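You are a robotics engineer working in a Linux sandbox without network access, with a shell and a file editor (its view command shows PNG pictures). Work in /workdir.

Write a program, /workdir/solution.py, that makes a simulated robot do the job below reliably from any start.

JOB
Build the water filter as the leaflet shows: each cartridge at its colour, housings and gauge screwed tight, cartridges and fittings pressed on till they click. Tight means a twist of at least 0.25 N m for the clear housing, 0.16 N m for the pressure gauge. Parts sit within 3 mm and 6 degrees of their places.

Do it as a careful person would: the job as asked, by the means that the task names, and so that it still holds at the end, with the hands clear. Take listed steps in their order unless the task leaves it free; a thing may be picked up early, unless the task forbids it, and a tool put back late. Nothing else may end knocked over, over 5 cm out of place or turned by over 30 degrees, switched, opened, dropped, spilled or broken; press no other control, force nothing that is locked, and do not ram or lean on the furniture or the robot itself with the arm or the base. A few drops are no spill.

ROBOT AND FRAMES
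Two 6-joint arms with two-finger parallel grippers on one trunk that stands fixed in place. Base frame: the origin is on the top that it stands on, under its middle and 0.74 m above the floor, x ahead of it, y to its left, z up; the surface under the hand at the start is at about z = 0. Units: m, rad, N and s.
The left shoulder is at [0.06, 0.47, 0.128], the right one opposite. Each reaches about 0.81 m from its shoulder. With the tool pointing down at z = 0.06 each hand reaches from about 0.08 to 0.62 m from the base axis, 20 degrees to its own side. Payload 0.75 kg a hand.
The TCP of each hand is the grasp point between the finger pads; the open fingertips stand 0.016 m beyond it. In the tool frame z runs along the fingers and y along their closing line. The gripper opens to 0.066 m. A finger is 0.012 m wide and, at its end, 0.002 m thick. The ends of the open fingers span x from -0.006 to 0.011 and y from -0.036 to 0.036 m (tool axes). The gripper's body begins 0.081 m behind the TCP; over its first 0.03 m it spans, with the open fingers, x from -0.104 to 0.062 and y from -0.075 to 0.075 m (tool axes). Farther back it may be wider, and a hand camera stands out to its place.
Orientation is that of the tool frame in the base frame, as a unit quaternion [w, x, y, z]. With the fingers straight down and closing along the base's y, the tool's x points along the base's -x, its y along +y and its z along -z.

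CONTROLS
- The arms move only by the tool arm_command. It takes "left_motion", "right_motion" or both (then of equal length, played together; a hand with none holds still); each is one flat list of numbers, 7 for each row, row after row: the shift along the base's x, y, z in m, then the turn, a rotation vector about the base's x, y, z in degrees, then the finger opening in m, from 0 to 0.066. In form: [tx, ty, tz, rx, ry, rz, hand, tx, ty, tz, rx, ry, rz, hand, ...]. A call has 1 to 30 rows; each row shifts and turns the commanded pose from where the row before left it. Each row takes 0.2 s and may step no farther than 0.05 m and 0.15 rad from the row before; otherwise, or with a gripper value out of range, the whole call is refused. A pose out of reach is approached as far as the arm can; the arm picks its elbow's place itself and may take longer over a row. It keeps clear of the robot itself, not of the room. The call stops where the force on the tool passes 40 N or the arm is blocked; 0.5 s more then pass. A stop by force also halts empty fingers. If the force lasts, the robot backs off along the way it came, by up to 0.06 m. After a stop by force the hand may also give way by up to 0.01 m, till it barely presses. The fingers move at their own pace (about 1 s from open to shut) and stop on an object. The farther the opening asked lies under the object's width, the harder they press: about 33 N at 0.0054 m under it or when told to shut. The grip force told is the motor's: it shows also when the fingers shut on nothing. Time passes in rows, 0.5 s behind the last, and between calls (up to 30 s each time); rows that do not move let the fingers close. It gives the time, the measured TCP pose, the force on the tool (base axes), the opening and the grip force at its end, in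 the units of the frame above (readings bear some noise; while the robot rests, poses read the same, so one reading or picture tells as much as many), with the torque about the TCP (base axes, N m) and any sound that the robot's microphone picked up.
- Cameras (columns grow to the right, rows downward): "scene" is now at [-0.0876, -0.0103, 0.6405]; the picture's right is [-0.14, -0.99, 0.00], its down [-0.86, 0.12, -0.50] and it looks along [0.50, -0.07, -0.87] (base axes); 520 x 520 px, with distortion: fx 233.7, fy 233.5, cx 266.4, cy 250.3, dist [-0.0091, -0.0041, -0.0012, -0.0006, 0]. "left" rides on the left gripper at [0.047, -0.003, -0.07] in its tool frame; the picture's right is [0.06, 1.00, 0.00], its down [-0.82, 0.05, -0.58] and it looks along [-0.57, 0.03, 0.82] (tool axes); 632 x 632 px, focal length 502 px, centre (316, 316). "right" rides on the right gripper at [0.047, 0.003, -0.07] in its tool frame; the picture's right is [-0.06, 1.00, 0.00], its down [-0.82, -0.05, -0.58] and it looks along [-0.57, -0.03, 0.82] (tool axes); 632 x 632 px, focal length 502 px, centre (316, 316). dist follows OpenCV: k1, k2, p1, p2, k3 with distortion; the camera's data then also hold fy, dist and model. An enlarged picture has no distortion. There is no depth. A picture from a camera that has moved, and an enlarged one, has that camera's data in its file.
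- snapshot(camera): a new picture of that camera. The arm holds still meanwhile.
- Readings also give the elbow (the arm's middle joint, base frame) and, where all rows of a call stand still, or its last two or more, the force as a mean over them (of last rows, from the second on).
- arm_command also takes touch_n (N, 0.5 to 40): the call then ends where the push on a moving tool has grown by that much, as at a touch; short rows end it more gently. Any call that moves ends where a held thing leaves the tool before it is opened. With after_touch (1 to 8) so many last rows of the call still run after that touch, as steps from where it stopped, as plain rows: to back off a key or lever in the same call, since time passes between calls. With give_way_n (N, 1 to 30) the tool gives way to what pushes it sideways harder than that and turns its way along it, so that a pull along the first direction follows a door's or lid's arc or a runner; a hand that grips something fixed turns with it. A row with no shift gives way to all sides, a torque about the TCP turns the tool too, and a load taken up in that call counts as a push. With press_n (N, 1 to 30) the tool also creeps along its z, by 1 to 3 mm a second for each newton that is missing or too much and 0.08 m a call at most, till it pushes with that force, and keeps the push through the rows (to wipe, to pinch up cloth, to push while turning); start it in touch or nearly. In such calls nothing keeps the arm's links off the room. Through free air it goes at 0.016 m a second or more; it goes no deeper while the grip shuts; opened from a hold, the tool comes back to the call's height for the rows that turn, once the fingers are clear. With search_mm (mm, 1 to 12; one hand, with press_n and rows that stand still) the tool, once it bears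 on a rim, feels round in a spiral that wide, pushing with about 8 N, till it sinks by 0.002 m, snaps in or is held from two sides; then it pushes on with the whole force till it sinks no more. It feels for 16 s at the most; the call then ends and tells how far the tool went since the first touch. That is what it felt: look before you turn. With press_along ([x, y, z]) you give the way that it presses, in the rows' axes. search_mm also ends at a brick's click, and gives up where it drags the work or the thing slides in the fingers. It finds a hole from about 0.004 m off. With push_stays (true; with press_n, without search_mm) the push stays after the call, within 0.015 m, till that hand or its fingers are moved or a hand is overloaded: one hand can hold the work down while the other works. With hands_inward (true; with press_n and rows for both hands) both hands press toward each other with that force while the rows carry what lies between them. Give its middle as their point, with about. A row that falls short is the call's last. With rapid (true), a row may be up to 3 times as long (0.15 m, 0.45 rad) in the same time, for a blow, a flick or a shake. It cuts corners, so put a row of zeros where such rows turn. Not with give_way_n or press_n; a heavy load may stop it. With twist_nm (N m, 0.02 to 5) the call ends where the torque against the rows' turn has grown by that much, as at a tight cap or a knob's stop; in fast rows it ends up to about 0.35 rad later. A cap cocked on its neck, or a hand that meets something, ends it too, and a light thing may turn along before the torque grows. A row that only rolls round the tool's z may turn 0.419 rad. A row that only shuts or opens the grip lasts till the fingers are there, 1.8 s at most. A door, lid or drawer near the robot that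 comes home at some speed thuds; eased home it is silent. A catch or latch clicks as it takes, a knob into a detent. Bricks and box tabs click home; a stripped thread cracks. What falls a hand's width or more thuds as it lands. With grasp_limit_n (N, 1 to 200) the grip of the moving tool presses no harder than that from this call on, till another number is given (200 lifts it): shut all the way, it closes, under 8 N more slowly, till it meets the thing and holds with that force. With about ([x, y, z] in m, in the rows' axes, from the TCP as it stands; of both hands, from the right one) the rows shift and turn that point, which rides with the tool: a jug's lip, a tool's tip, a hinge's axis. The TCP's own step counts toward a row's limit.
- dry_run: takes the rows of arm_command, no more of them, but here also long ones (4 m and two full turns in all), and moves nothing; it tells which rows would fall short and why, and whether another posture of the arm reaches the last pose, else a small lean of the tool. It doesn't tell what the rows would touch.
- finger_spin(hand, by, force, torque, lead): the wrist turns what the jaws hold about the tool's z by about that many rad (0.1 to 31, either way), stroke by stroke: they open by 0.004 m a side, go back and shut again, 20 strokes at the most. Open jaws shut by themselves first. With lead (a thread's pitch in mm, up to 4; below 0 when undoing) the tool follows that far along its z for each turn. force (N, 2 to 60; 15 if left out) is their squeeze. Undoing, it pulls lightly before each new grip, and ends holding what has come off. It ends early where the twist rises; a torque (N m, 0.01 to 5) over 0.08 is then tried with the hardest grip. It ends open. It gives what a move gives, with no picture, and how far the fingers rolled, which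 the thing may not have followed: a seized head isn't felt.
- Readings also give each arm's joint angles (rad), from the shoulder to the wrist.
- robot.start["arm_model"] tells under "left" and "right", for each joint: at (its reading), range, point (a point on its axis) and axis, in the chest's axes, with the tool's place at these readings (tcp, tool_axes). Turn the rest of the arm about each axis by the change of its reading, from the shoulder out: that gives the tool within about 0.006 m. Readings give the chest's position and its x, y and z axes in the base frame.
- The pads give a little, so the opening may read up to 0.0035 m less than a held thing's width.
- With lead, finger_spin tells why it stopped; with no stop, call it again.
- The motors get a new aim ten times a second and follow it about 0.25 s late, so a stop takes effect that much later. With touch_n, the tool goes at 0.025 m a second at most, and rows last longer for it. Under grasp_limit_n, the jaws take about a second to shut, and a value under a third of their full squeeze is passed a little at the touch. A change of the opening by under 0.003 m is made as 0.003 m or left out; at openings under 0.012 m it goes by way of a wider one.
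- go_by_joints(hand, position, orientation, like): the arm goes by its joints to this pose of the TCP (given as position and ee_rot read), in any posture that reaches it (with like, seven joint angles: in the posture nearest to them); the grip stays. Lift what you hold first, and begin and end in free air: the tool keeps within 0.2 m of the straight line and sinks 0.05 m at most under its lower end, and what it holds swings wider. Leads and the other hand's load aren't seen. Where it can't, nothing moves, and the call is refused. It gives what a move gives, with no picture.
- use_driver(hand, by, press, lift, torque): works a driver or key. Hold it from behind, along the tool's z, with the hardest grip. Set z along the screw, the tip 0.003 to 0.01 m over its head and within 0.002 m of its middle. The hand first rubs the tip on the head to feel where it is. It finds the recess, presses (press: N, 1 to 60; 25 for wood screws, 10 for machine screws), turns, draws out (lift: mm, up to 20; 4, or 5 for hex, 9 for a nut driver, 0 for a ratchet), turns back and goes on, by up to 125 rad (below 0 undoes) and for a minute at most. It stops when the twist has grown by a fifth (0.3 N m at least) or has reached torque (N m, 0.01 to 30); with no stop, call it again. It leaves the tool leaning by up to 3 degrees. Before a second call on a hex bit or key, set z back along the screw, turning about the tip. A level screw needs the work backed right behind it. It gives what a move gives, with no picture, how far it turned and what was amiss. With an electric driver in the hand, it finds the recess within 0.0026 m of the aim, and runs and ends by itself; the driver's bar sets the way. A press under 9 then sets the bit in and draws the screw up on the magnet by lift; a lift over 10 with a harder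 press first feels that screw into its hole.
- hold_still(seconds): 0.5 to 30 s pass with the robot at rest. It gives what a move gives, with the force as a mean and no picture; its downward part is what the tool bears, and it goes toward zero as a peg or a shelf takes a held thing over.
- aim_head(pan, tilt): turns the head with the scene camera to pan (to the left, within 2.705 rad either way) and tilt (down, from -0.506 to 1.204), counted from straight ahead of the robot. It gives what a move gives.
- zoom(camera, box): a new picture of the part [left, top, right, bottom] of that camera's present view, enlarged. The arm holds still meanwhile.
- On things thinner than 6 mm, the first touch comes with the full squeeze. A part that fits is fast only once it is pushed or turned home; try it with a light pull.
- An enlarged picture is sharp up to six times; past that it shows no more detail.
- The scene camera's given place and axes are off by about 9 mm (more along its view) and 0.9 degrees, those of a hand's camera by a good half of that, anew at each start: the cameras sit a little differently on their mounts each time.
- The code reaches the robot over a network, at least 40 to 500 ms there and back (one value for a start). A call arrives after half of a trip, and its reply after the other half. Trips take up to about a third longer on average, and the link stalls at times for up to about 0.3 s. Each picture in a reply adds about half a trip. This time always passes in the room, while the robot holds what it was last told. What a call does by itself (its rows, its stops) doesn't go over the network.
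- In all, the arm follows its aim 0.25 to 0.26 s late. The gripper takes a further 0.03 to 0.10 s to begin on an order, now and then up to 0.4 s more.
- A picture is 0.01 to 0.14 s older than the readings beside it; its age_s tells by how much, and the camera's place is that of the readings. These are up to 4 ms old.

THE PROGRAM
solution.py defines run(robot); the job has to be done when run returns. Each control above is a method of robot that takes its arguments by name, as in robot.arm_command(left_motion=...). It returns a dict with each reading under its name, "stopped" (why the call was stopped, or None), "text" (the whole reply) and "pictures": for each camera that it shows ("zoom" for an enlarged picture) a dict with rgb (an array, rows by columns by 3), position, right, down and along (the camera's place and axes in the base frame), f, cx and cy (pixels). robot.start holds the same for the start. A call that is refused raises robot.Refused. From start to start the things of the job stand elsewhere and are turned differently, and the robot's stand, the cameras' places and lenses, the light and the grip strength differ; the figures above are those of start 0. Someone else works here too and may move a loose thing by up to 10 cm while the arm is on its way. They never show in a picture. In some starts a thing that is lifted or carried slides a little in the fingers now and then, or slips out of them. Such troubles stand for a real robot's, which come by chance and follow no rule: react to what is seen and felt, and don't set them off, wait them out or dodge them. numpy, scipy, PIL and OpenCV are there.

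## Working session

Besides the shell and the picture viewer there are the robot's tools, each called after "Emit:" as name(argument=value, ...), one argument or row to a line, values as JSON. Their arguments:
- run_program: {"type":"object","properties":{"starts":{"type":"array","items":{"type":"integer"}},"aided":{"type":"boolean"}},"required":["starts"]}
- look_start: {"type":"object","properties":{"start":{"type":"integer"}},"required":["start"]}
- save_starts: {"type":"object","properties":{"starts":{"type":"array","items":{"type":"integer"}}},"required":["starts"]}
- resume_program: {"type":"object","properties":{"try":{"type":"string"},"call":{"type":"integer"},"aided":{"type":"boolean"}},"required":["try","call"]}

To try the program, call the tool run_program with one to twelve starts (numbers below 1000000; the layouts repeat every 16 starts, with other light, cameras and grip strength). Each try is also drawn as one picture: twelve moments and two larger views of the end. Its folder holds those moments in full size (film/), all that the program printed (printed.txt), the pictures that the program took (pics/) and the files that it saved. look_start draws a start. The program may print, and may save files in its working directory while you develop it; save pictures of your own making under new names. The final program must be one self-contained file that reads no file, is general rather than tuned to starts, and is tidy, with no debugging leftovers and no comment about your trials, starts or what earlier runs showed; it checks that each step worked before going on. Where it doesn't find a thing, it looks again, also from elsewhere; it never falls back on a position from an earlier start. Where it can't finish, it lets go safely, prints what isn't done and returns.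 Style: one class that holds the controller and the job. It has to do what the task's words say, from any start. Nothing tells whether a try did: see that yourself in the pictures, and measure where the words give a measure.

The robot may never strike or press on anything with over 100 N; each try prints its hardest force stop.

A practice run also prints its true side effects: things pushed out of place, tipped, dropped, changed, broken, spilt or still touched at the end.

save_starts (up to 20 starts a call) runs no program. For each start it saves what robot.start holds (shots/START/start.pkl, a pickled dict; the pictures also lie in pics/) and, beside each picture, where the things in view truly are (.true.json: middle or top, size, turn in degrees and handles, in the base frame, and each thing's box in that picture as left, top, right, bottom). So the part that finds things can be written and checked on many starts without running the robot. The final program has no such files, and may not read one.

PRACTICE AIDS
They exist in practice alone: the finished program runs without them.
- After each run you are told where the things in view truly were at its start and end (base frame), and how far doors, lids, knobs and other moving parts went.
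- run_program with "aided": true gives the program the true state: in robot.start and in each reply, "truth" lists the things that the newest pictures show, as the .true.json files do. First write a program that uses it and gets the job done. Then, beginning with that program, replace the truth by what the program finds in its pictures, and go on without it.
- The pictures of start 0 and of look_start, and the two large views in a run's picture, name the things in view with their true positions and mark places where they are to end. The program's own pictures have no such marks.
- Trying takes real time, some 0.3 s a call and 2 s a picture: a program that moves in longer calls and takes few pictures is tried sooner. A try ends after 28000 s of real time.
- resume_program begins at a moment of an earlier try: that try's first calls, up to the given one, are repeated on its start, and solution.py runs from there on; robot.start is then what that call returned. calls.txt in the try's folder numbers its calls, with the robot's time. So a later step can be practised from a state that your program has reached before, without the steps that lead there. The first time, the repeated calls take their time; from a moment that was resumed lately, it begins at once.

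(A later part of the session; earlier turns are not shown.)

View /workdir/dev/a.png

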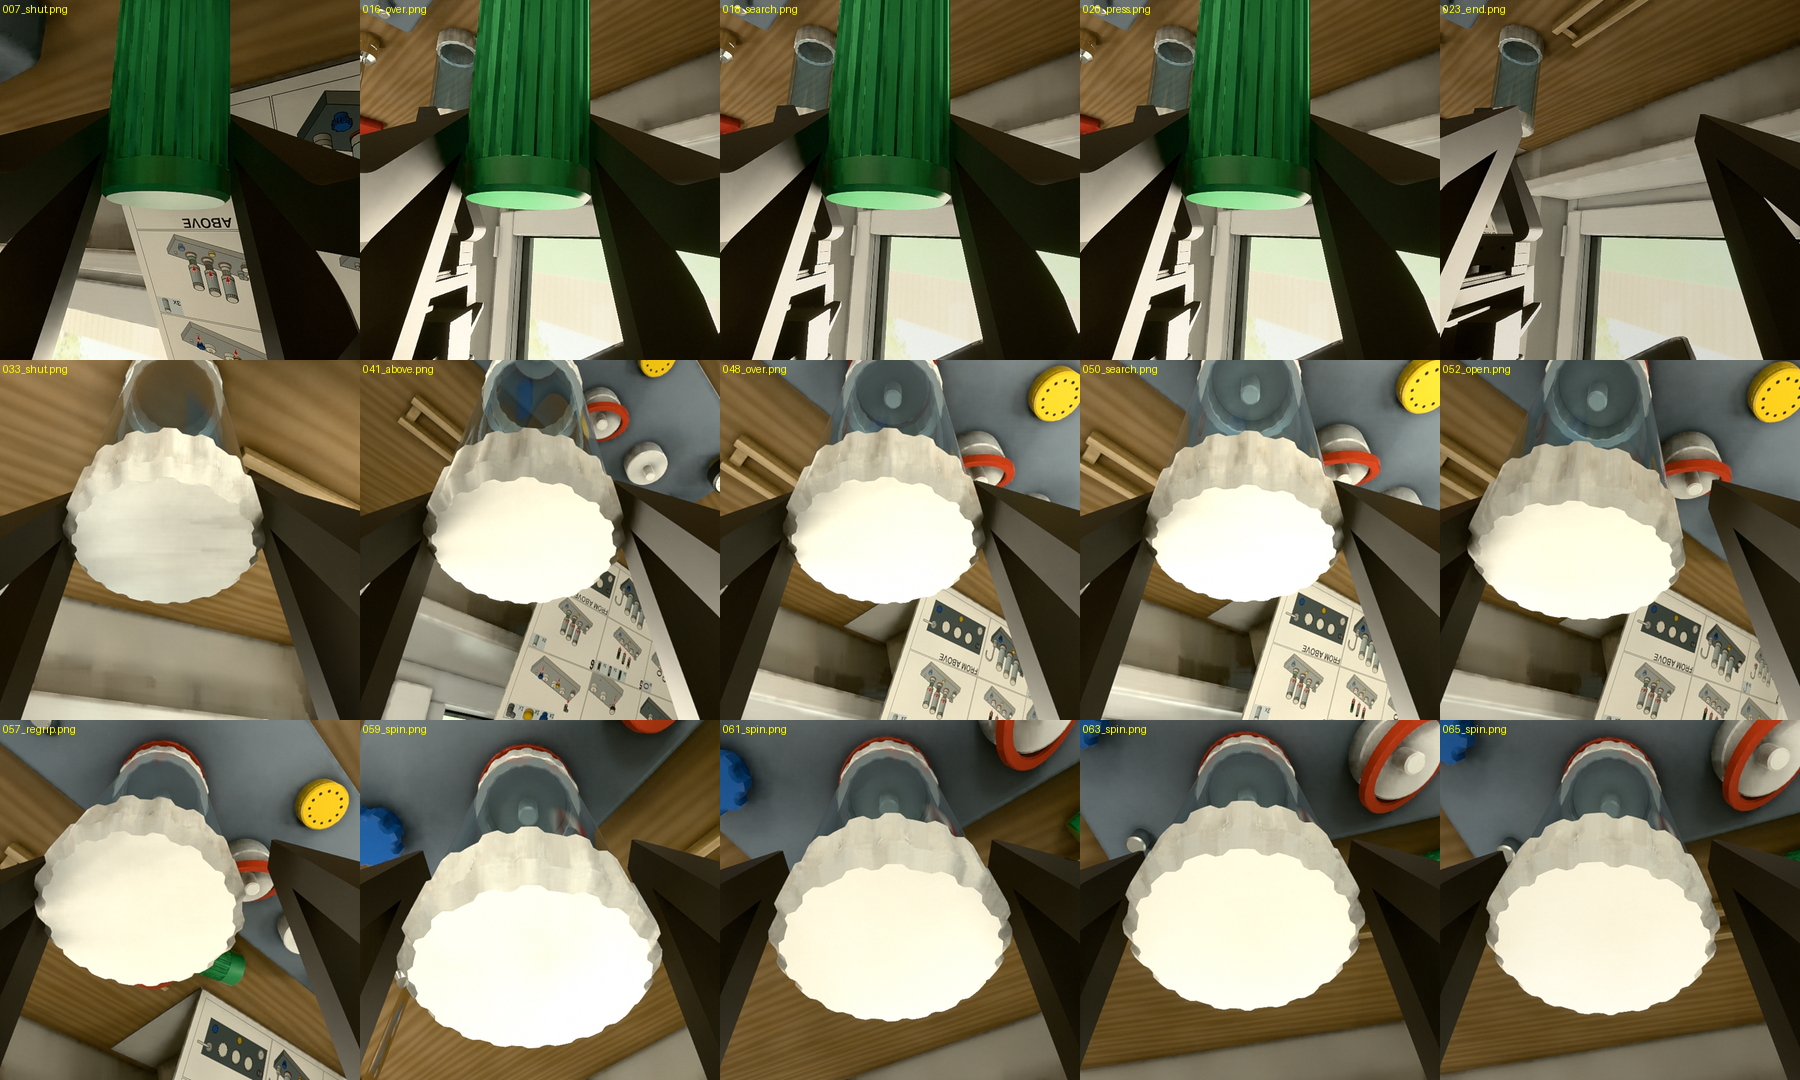

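```bash
cd /workdir; cat dev/core.py
```

```text
import numpy as np, pickle, time, re
from scipy.spatial.transform import Rotation as Rot
np.set_printoptions(precision=4,suppress=True,linewidth=150)
rad=np.radians
SG={'left':-1,'right':1}
L1=np.hypot(.06,.3);A1=np.arctan2(.06,.3);L2=.3;L3=.1997
PLAY=rad([.12,.68,.38,.2,.27,.08])
DOWN=np.diag([-1.,1,-1])
def Rz(a): c,s=np.cos(a),np.sin(a); return np.array([[c,-s,0],[s,c,0],[0,0,1]])
def Ry(a): c,s=np.cos(a),np.sin(a); return np.array([[c,0,s],[0,1,0],[-s,0,c]])
def SH(h): return np.array([.06,-.47*SG[h],.128])
def pose(p,R=np.eye(3)):
    T=np.eye(4);T[:3,:3]=R;T[:3,3]=p;return T
def fk(h,q):
    s=SG[h];R0=Rz(s*q[0]);R=R0@Ry(q[1]+q[2]);w=SH(h)+R0@Ry(q[1]+A1)@[0,0,L1]+R[:,2]*L2
    R=R@Rz(s*q[3])@Ry(q[4])@Rz(s*q[5]); return pose(w+L3*R[:,2],R)
def ik(h,T):
    s=SG[h];w=T[:3,3]-L3*T[:3,2]-SH(h);a=np.arctan2(w[1],w[0]);r=np.hypot(w[0],w[1]);d=min(np.linalg.norm(w),.6058)
    e=np.arccos((d*d-L1*L1-L2*L2)/(2*L1*L2));u=np.arctan2(r,w[2])-np.arctan2(L2*np.sin(e),L1+L2*np.cos(e))
    M=(Rz(a)@Ry(u+e)).T@T[:3,:3]
    return np.array([s*a,u-A1,e+A1,s*np.arctan2(M[1,2],M[0,2]),np.arccos(np.clip(M[2,2],-1,1)),s*np.arctan2(M[2,1],-M[2,0])])
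def reach(h,T): return np.linalg.norm(T[:3,3]-L3*T[:3,2]-SH(h))
def grasp(p,yaw,tilt): return pose(p,Rz(rad(yaw))@Ry(-rad(tilt))@DOWN)
def shift(T,d): T=T.copy();T[:3,3]+=d;return T
def up(T,z): return shift(T,[0,0,z])
def az(h,p): return np.degrees(np.arctan2(*(np.array(p[:2])-SH(h)[:2])[::-1]))
CAL={'right':(rad([0.12,-0.13,0.33,-0.4,-2.38,0.75]),np.array([-6.6,.1,0])*1e-3),
     'left':(rad([-1.13,-0.37,-0.15,3.79,-2.19,-0.79]),np.array([-9.7,3.7,-1.3])*1e-3)}
class A:
    def __init__(s,robot):
        s.robot=robot;s.r=dict(robot.start);s.log=[];s.n=0
        s.grip={h:.066 for h in SG};s.txt=[];s.aim={h:s.read(h) for h in SG};s.mid={h:np.zeros(6) for h in SG}
    def call(s,name,**kw):
        s.n+=1;r=getattr(s.robot,name)(**kw);s.r.update(r)
        d={k:v for k,v in r.items() if k!='pictures'};d['pictures']={c:{k:v for k,v in p.items() if k!='rgb'} for c,p in r.get('pictures',{}).items()}
        s.log.append((s.n,name,kw,d))
        s.txt+=[l for l in r['text'].split('\n') if l and not l.startswith(('t:','left_','right_','chest','head pan','left joints','right joints','stops so far','picture','taken'))]
        return r
    def save(s): pickle.dump(s.log,open('log.pkl','wb'))
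    def q(s,h):
        w,x,y,z=s.r[h+'_ee_rot'];return ik(h,pose(s.r[h+'_position'],Rot.from_quat([x,y,z,w]).as_matrix()))+CAL[h][0]
    def tool(s,h): return shift(fk(h,s.q(h)),CAL[h][1])
    def read(s,h):
        w,x,y,z=s.r[h+'_ee_rot'];return pose(s.r[h+'_position'],Rot.from_quat([x,y,z,w]).as_matrix())
    def rows(s,h,rows,**kw):
        for i in range(0,len(rows),30):
            r=s.call('arm_command',**{h+'_motion':[float(x) for row in rows[i:i+30] for x in row]},**kw)
            if r['stopped'] or 'out of reach' in r['text'] or 'press_n' in kw: s.aim[h]=s.read(h);s.mid[h]=np.zeros(6);break
        return r
    def play(s,h,qs,**kw):
        rows=[];a=s.aim[h]
        for q in qs:
            b=fk(h,q);d=b[:3,3]-a[:3,3];w=Rot.from_matrix(b[:3,:3]@a[:3,:3].T).as_rotvec()
            m=int(np.ceil(max(np.linalg.norm(d)/.0495,np.linalg.norm(w)/.148,1e-3)))
            rows+=[[*(d/m),*np.degrees(w/m),s.grip[h]]]*m;a=b
        s.aim[h]=a
        return s.rows(h,rows,**kw)
    def lag(s,h): return ik(h,s.aim[h])-ik(h,s.read(h))
    def move(s,h,*goals,g=None,step=.04,**kw):
        if g is not None: s.grip[h]=g
        q=first=s.q(h);qs=[q];lag=s.lag(h)
        for i,G in enumerate(goals):
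            G=shift(G,-CAL[h][1]);T0=fk(h,q);qg=ik(h,G);d=G[:3,3]-T0[:3,3]
            ang=max(Rot.from_matrix(G[:3,:3]@T0[:3,:3].T).magnitude(),abs(qg[5]-q[5])*.7)
            n=int(np.ceil(max(np.linalg.norm(d)/step,ang/.13,1e-3)));ts=list(np.arange(1,n+1)/n)
            if i==len(goals)-1 and np.linalg.norm(d)/n>.008: ts[-1:]=[1-.45/n,1-.12/n,1]
            for t in ts: qs.append(ik(h,pose(T0[:3,3]+d*t,fk(h,q+(qg-q)*t)[:3,:3])))
            q=qg
        out=[]
        for q0,q1 in zip(qs,qs[1:]):
            d=q1-q0;lag=lag+(s.mid[h]+np.sign(d)*PLAY-lag)*np.clip(abs(d)/rad(.06),0,1)**2
            out.append(q1-CAL[h][0]+lag)
        r=s.play(h,out,**kw)
        lag=s.lag(h);went=s.q(h)-first;s.mid[h]=np.clip(s.mid[h],lag-PLAY,lag+PLAY)
        if step<.01 and not r['stopped']:
            k=(went*np.sign(d)>rad(.1));s.mid[h][k]=(lag-np.sign(d)*PLAY)[k]
        return r
    def settle(s,h,G,tol=.0007,n=4,**kw):
        E=[]
        for i in range(n):
            r=s.move(h,G,**kw);e=s.tool(h)[:3,3]-G[:3,3];E.append(np.round(e*1000,1).tolist())
            if r['stopped'] or (np.linalg.norm(e[:2])<tol and abs(e[2])<1.5*tol): break
        s.txt.append('settle'+str(E).replace(' ',''))
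    def still(s,h,n=1,g=None,**kw):
        if g is not None: s.grip[h]=g
        return s.rows(h,[[0]*6+[s.grip[h]]]*n,**kw)
    def show(s,h,tag,name=None,near=None):
        o=''
        if name:
            r=s.call('snapshot',camera=h)
            from PIL import Image
            Image.fromarray(r['pictures'][h]['rgb']).save(f'{s.n:03d}_{tag}.png')
            p=s.tool(h)[:3,3] if near is None else near
            t=sorted([t for t in r['truth'] if t['name']==name],key=lambda t:np.linalg.norm(np.array(t['centre'])[:2]-p[:2]))
            if t: o=f"TRUE {t[0]['centre']} y{t[0]['yaw']} t{t[0]['tilt']}";s.last=t[0]
        print(s.n,tag,(s.tool(h)[:3,3]*1000).round(1),'F',s.r[h+'_ft_force'],'w',s.r[h+'_grip_width'],s.r[h+'_grip_force'],o,'|'.join(s.txt)[:330]);s.txt=[]
def about(T,c,w):
    M=Rot.from_rotvec(w).as_matrix(); return pose(c+M@(T[:3,3]-c),M@T[:3,:3])
```

```bash
cd /workdir; cat dev/edge.py; cat dev/util.py; cat dev/cal5.py; cat dev/tab.txt | head -60; ls dev runs shots/0 shots/0/pics
```

```text
from util import *
from scipy.ndimage import map_coordinates, gaussian_filter
from scipy.optimize import least_squares
G0=dict(top=0.030,sx=0.02,sy=0.082,sr=0.022,sz=0.052,pr=0.005,pz=0.069,
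        ex=0.037,ey=0.16,er=0.0045,ez=0.045, gx=-0.039,gy=0.154,gr=0.005,gz=0.042, wx=-0.046,wy=0,wr=0.003,wz=0.038,
        ox=0.037,oy=-0.161,orr=0.006,oz=0.045,kx=-0.038,ky=-0.155,kr=0.004,kz=0.045)
def proj(P,p,R,pic):
    q=(P-p)@R
    return np.c_[q[:,0]/q[:,2]*pic['f']+pic['cx'],q[:,1]/q[:,2]*pic['f']+pic['cy']]
def curves(G):
    C=[]
    for k in(-1,0,1):
        C.append(('far',G['sx'],k*G['sy'],G['sz'],G['sr'],48,1))
        C.append(('near',G['sx'],k*G['sy'],G['top'],G['sr'],48,1))
    for a,r in(('e','er'),('g','gr'),('w','wr'),('o','orr'),('k','kr')):
        C.append(('far',G[a+'x'],G[a+'y'],G[a+'z'],G[r],24,1))
    return C
def points(G,p,sel=None):
    Ps=[];Ns=[];S=[]
    for i,(kind,x,y,z,r,n,pol) in enumerate(curves(G)):
        a=np.arange(n)*2*np.pi/n; N=np.c_[np.cos(a),np.sin(a),0*a]; P=np.array([x,y,z])+r*N
        d=p-P; f=(N*d).sum(1)/np.linalg.norm(d,axis=1)
        Ps.append(P);Ns.append(N);S.append(f<-0.02 if kind=='far' else f>0.12)
    P=np.vstack(Ps);N=np.vstack(Ns);S=np.concatenate(S)
    T=np.cross([0,0,1],N)
    # plate edges
    E=[];EN=[];ET=[]
    for sx in(-1,1):
        for y in np.linspace(-.18,.18,37): E.append([sx*0.07,y,G['top']]);EN.append([sx,0,0])
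        for x in np.linspace(-.06,.06,13): E.append([x,sx*.19,G['top']]);EN.append([0,sx,0])
    return P,N,T,S,np.array(E),np.array(EN)
def fingers(pic):
    m=np.zeros(pic['rgb'].shape[:2],np.uint8)
    cv2.fillPoly(m,[np.array([[0,255],[165,195],[195,260],[60,632],[0,632]]),np.array([[632,250],[470,195],[455,260],[590,632],[632,632]])],1)
    return m
def match(pic,img,P,N,T,p,R,w):
    uv=proj(P,p,R,pic); t=proj(P+1e-4*T,p,R,pic)-uv; t/=np.linalg.norm(t,axis=1)[:,None]
    n=np.c_[t[:,1],-t[:,0]]; o=proj(P+1e-4*N,p,R,pic)-uv; n*=np.sign((n*o).sum(1))[:,None]
    s=np.arange(-w-1,w+1.01,0.5)
    X=uv[:,None]+s[None,:,None]*n[:,None]
    v=map_coordinates(img,[X[...,1],X[...,0]],order=1,mode='nearest')
    g=v[:,:-2]-v[:,2:]; s=s[1:-1]
    k=np.clip(g.argmax(1),1,len(s)-2); i=np.arange(len(k))
    a,b,c=g[i,k-1],g[i,k],g[i,k+1]
    off=s[k]+0.5*np.clip(0.5*(a-c)/np.minimum(a-2*b+c,-1e-6),-1,1)
    H,W=img.shape
    ok=(uv>w).all(1)&(uv[:,0]<W-w)&(uv[:,1]<H-w)&(b>5)
    m=fingers(pic); ok&=m[np.clip(uv[:,1].astype(int),0,H-1),np.clip(uv[:,0].astype(int),0,W-1)]==0
    return uv+off[:,None]*n,n,ok
def apply(x,p,R): return p+x[:3],Rot.from_rotvec(x[3:6]).as_matrix()@R
def fit(pic,G,p,R,coarse=True):
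    rgb=pic['rgb'].astype(float); L=rgb.mean(2)
    if coarse:
        bl=gaussian_filter((rgb[...,2]-rgb[...,0])/(rgb.sum(2)+20),2); bl=np.clip(bl*15+0.8,-1,1)
        wh=gaussian_filter(np.clip((rgb.min(2)-150)/30,-1,1),2)
        m=fingers(pic)>0; bl[m]=0;wh[m]=0
        gx,gy=np.meshgrid(np.linspace(-.085,.085,18),np.linspace(-.205,.205,42)); Q=np.c_[gx.ravel(),gy.ravel(),np.full(gx.size,.03)]
        sg=np.where((abs(Q[:,0])<.07)&(abs(Q[:,1])<.19),1.,-1)
        a=np.arange(16)*np.pi/8
        W=np.array([[G['sx']+r*np.cos(t),k*G['sy']+r*np.sin(t),.05] for k in(-1,0,1) for r in(.01,.019) for t in a])
        best=(-1e9,)
        for yaw in np.radians(np.arange(-6,7,2)):
          for dz in(-.02,-.01,0,.01):
            R1=Rot.from_rotvec([0,0,yaw]).as_matrix()@R;p1=p+[0,0,dz]
            u=proj(Q,p1,R1,pic);u2=proj(W,p1,R1,pic)
            sh=np.array([[i,j] for i in range(-60,61,4) for j in range(-60,61,4)])
            def smp(im,u):
                X=(u[None]+sh[:,None]).astype(int); ok=(X>=0).all(2)&(X<632).all(2); X=np.clip(X,0,631)
                return im[X[...,1],X[...,0]]*ok
            sc=smp(bl,u)@sg+3*smp(wh,u2).sum(1); k=sc.argmax()
            if sc[k]>best[0]: best=(sc[k],p1,R1,u+sh[k],u)
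        _,p,R,ut,u=best; ok=(ut>0).all(1)&(ut<632).all(1)
        x=least_squares(lambda x:np.r_[(proj(Q[ok],*apply(x,p,R),pic)-ut[ok]).ravel(),x[:3]*5000],np.zeros(6)).x
        p,R=apply(x,p,R)
    img=gaussian_filter(L,0.7)
    for w in(10,7,5,3,2,2):
        P,N,T,S,E,EN=points(G,p)
        uv,n,ok=match(pic,img,P,N,T,p,R,w); ok&=S
        if w>=5:
            bl=gaussian_filter((rgb[...,2]-rgb[...,0])/(rgb.sum(2)+20),1)*500
            uv2,n2,ok2=match(pic,bl,E,EN,np.cross([0,0,1],EN),p,R,w+4); ok2&=(EN*(p-E)).sum(1)<0
            PP=np.r_[P[ok],E[ok2]];U=np.r_[uv[ok],uv2[ok2]];NN=np.r_[n[ok],n2[ok2]]
        else: PP=P[ok];U=uv[ok];NN=n[ok]
        r=least_squares(lambda x:np.r_[((proj(PP,*apply(x,p,R),pic)-U)*NN).sum(1),x[:3]*100,x[3:]*10],np.zeros(6),loss='cauchy',f_scale=max(.5,w/4))
        p,R=apply(r.x,p,R)
    return p,R,(ok,uv,n),np.median(abs(r.fun))
def draw(pic,G,p,R,sc=2):
    im=cv2.resize(pic['rgb'],None,fx=sc,fy=sc,interpolation=cv2.INTER_CUBIC)
    P,N,T,S,E,EN=points(G,p)
    for u in proj(np.r_[P[S],E],p,R,pic): cv2.circle(im,tuple(((u+.5)*sc).astype(int)),1,(255,0,0),-1)
    return im
import json,pickle,glob,os,re
import numpy as np, cv2
from PIL import Image
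from scipy.spatial.transform import Rotation as Rot
np.set_printoptions(precision=4,suppress=True,linewidth=170)
def loadpic(f):
    j=json.load(open(f[:-4]+'.json')); j={k:(np.array(v) if isinstance(v,list) else v) for k,v in j.items()}
    j['rgb']=np.array(Image.open(f).convert('RGB')); return j
def q2R(q): return Rot.from_quat([q[1],q[2],q[3],q[0]]).as_matrix()
def camR(p): 
    M=np.c_[p['right'],p['down'],p['along']]; u,_,v=np.linalg.svd(M); return u@v
def hit(p,uv,z):
    d=camR(p)@np.array([(uv[0]-p['cx'])/p['f'],(uv[1]-p['cy'])/p['f'],1]); o=p['position']
    return o+d*(z-o[2])/d[2]
from edge import *
import lib1,sys
from lib1 import fk,ik,SH,SG,Rz,Ry
base,D=pickle.load(open(sys.argv[1]+'/c4.pkl','rb'))
G=pickle.load(open('dev/G.pkl','rb'))
for k in('sx','ex','gx','wx','ox','kx'): G[k]+=0.002
P=points(G,np.array([0,0,1.]))[0]+base
def grav(h,q):
    def U(q):
        p,R=fk(h,q); s=SG[h]; R0=Rz(s*q[0]); e=SH(h)+R0@Ry(q[1]+lib1.A1)@[0,0,lib1.L1]; w=p-lib1.L3*R[:,2]
        com=w+R[:,2]*.095-R[:,0]*.03
        return 9.81*(.6*com[2]+.12*w[2]+.7*(w[2]+e[2])/2+.8*(e[2]*.7))
    return np.array([-(U(q+1e-5*e)-U(q))/1e-5 for e in np.eye(6)])
for h in('right','left'):
    S=[d for d in D if d['h']==h]
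    for d in S:
        d['tq']=grav(h,d['q']); d['qc']=ik(h,*d['cmd'],1); d['fk0']=fk(h,d['q'])
        d['cp']=d['Rr'].T@(d['pic']['position']-d['pr']); d['cR']=d['Rr'].T@camR(d['pic'])
    def cam(x,d,y=np.zeros(6)):
        p0,R0=d['fk0']
        p1,R1=fk(h,d['q']+x[:6]+x[12:18]*d['tq']+x[18:24]*np.tanh(d['tq']/.03)+x[24:30]*(d['q']-[.7,.2,1.3,0,1.6,0])+y)
        Rt=R1@R0.T@d['Rr']; pt=p1+d['pr']-p0
        return pt+Rt@(d['cp']+x[6:9])+x[30:33],Rt@Rot.from_rotvec(x[9:12]).as_matrix()@d['cR']
    for k,(sag,bl,sc) in enumerate([(1e-5,1e-5,1e-5),(.05,1e-5,1e-5),(1e-5,.02,1e-5),(.05,.02,1e-5),(.05,.02,.02)]):
        def res(x):
            o=[x[:6]/.05,x[6:9]/.004,x[9:12]/.008,x[12:18]/sag,x[18:24]/bl,x[24:30]/sc,x[30:33]/.002]
            for d in S:
                p,R=cam(x,d); ok,uv,n=d['m']
                o.append(((proj(P[ok],p,R,d['pic'])-uv[ok])*n[ok]).sum(1)/5)
            return np.concatenate(o)
        r=least_squares(res,np.zeros(33),loss='soft_l1',f_scale=.4,x_scale='jac'); x=r.x
        print(h,'off',np.degrees(x[:6]).round(2),'mount',(x[6:9]*1000).round(1),np.degrees(x[9:12]).round(2),'sag',np.degrees(x[12:18]).round(2),'bl',np.degrees(x[18:24]).round(2),'sc',x[24:30].round(3),(x[30:]*1000).round(1),round(r.cost,1))
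        if k==3:
          for d in S:
            p,R=cam(x,d); ok,uv,n=d['m']
            print('  ',d['n'],((d['p']-p)*1000).round(1),np.degrees(Rot.from_matrix(d['R']@R.T).as_rotvec()).round(2),np.sqrt(np.median((((proj(P[ok],p,R,d['pic'])-uv[ok])*n[ok]).sum(1))**2)).round(1),d['tq'].round(2)[1:],np.degrees(d['qc']-d['q']).round(1))
== 0 [0.3648, 0.2021, 0.2231] [0.3383, -0.1008, 0.2227] [-0.141, 1.047] [-0.0876 -0.0103  0.6405] 233.7 502.1 502.1
    black cartridge [0.246, 0.097, 0.044] -93.0 [0.036, 0.036, 0.088]
    blue knob [0.492, -0.335, 0.014] -11.0 [0.034, 0.034, 0.027]
    clear housing [0.238, -0.279, 0.064] -127.0 [0.055, 0.055, 0.128]
    clear housing [0.384, -0.32, 0.064] -69.0 [0.055, 0.055, 0.128]
    clear housing [0.516, -0.246, 0.064] 97.0 [0.055, 0.055, 0.128]
    filter base [0.365, -0.05, 0.035] -90.0 [0.38, 0.14, 0.069]
    green cartridge [0.456, 0.182, 0.044] 101.0 [0.036, 0.036, 0.088]
    inlet elbow [0.174, 0.29, 0.018] 120.0 [0.04, 0.025, 0.036]
    pressure gauge [0.354, 0.334, 0.017] -21.0 [0.04, 0.04, 0.034]
    red seal ring [0.487, 0.001, 0.015] -79.0 [0.057, 0.057, 0.006]
    red seal ring [0.501, -0.07, 0.015] -79.0 [0.057, 0.057, 0.006]
    red seal ring [0.514, -0.141, 0.015] -79.0 [0.057, 0.057, 0.006]
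    ring rest [0.501, -0.07, 0.006] -79.0 [0.22, 0.038, 0.012]
    swan neck spout [0.294, -0.445, 0.07] 174.0 [0.083, 0.032, 0.141]
    white cartridge [0.298, 0.215, 0.044] 166.0 [0.036, 0.036, 0.088]
    yellow month wheel [0.174, 0.22, 0.007] -121.0 [0.03, 0.03, 0.013]
== 1 [0.3494, 0.2793, 0.275] [0.39, -0.6214, 0.2099] [-0.103, 1.014] [-0.0848 -0.0078  0.6429] 245.7 502.1 502.1
    black cartridge [0.164, 0.109, 0.044] -165.0 
    blue knob [0.126, -0.218, 0.014] 171.0 
    clear housing [0.225, -0.388, 0.064] -47.0 
    clear housing [0.237, -0.268, 0.064] -133.0 
    clear housing [0.454, -0.22, 0.064] 11.0 
    green cartridge [0.385, 0.249, 0.044] 101.0 
    inlet elbow [0.085, 0.193, 0.018] 46.0 
    pressure gauge [0.367, 0.37, 0.017] 90.0 
    red seal ring [0.475, 0.054, 0.015] -75.0 
    red seal ring [0.494, -0.015, 0.015] -75.0 
    red seal ring [0.513, -0.085, 0.015] -75.0 
    scrap tray [0.405, -0.64, 0.011] -90.0 
    swan neck spout [0.452, -0.369, 0.07] 27.0 
    valve cartridge [0.305, -0.67, 0.03] -90.0 
    white cartridge [0.212, 0.302, 0.044] 68.0 
    yellow month wheel [0.325, 0.267, 0.007] 88.0 
== 2 [0.3033, 0.1804, 0.2442] [0.3407, -0.0914, 0.2225] [0.04, 1.1] [-0.091   0.0028  0.6368] 227.7 502.1 502.1
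    black cartridge [0.095, 0.18, 0.044] -46.0 
    blue knob [0.375, -0.394, 0.014] 100.0 
    clear housing [0.116, -0.274, 0.064] 18.0 
    clear housing [0.295, -0.295, 0.064] -19.0 
    clear housing [0.438, -0.252, 0.064] 136.0 
    filter base [0.315, 0.0, 0.035] -90.0 [0.38, 0.14, 0.069]
    green cartridge [0.31, 0.26, 0.044] -154.0 
    inlet elbow [0.394, 0.263, 0.018] 179.0 
    pressure gauge [0.422, 0.429, 0.017] -165.0 
    red seal ring [0.449, -0.014, 0.015] -78.0 
    red seal ring [0.464, -0.084, 0.015] -78.0 
    red seal ring [0.479, -0.155, 0.015] -78.0 
    ring rest [0.464, -0.084, 0.006] -78.0 [0.22, 0.038, 0.012]
    swan neck spout [0.085, -0.098, 0.07] 148.0 
    white cartridge [0.213, 0.296, 0.044] 139.0 
    yellow month wheel [0.132, 0.044, 0.007] 42.0 
== 3 [0.388, 0.3512, 0.2714] [0.3954, -0.4709, 0.2033] [-0.042, 1.037] [-0.0863 -0.0031  0.6412] 273.3 502.1 502.1
    black cartridge [0.19, 0.16, 0.044] -118.0 
    blue knob [0.118, 0.036, 0.014] 105.0 
    clear housing [0.223, -0.364, 0.064] 161.0 
    clear housing [0.256, -0.252, 0.064] -148.0 
    clear housing [0.501, -0.202, 0.064] -30.0 
    foot flange [0.305, -0.58, 0.006] -90.0 
    green cartridge [0.435, 0.226, 0.044] -99.0 
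    inlet elbow [0.247, 0.423, 0.018] 104.0 
dev:
G.pkl
a.png
b.png
c.png
c2.pkl
cal1.py
cal2.py
cal3.py
cal4.py
cal5.py
core.py
edge.py
hyst.py
hyst2.py
kin.py
lag.py
lib0.py
lib1.py
lib2.py
lib3.py
m0.png
m1.png
meas.py
mont.py
t_000_left.png
t_000_right.png
t_078_right.png
t_081_right.png
t_083_right.png
t_086_right.png
t_088_right.png
t_091_right.png
t_093_right.png
t_095_right.png
t_098_right.png
t_100_right.png
t_103_right.png
t_105_right.png
t_107_right.png
t_109_right.png
t_112_right.png
t_114_right.png
t_118_left.png
t_120_left.png
t_123_left.png
t_125_left.png
t_128_left.png
t_130_left.png
t_132_left.png
t_135_left.png
t_137_left.png
t_139_left.png
t_142_left.png
t_144_left.png
t_146_left.png
t_149_left.png
t_151_left.png
t_153_left.png
tab.py
tab.txt
test.py
util.py

runs:
002_start1
003_start4
004_start4
005_start4
006_start14
006_start4
007_start4
008_start4
009_start4
010_start2
010_start4
010_start9
011_start4
012_start4
013_start4
014_start4
015_start4

shots/0:
pics
start.pkl

shots/0/pics:
000_left.json
000_left.png
000_left.true.json
000_right.json
000_right.png
000_right.true.json
000_scene.json
000_scene.png
000_scene.true.json
```

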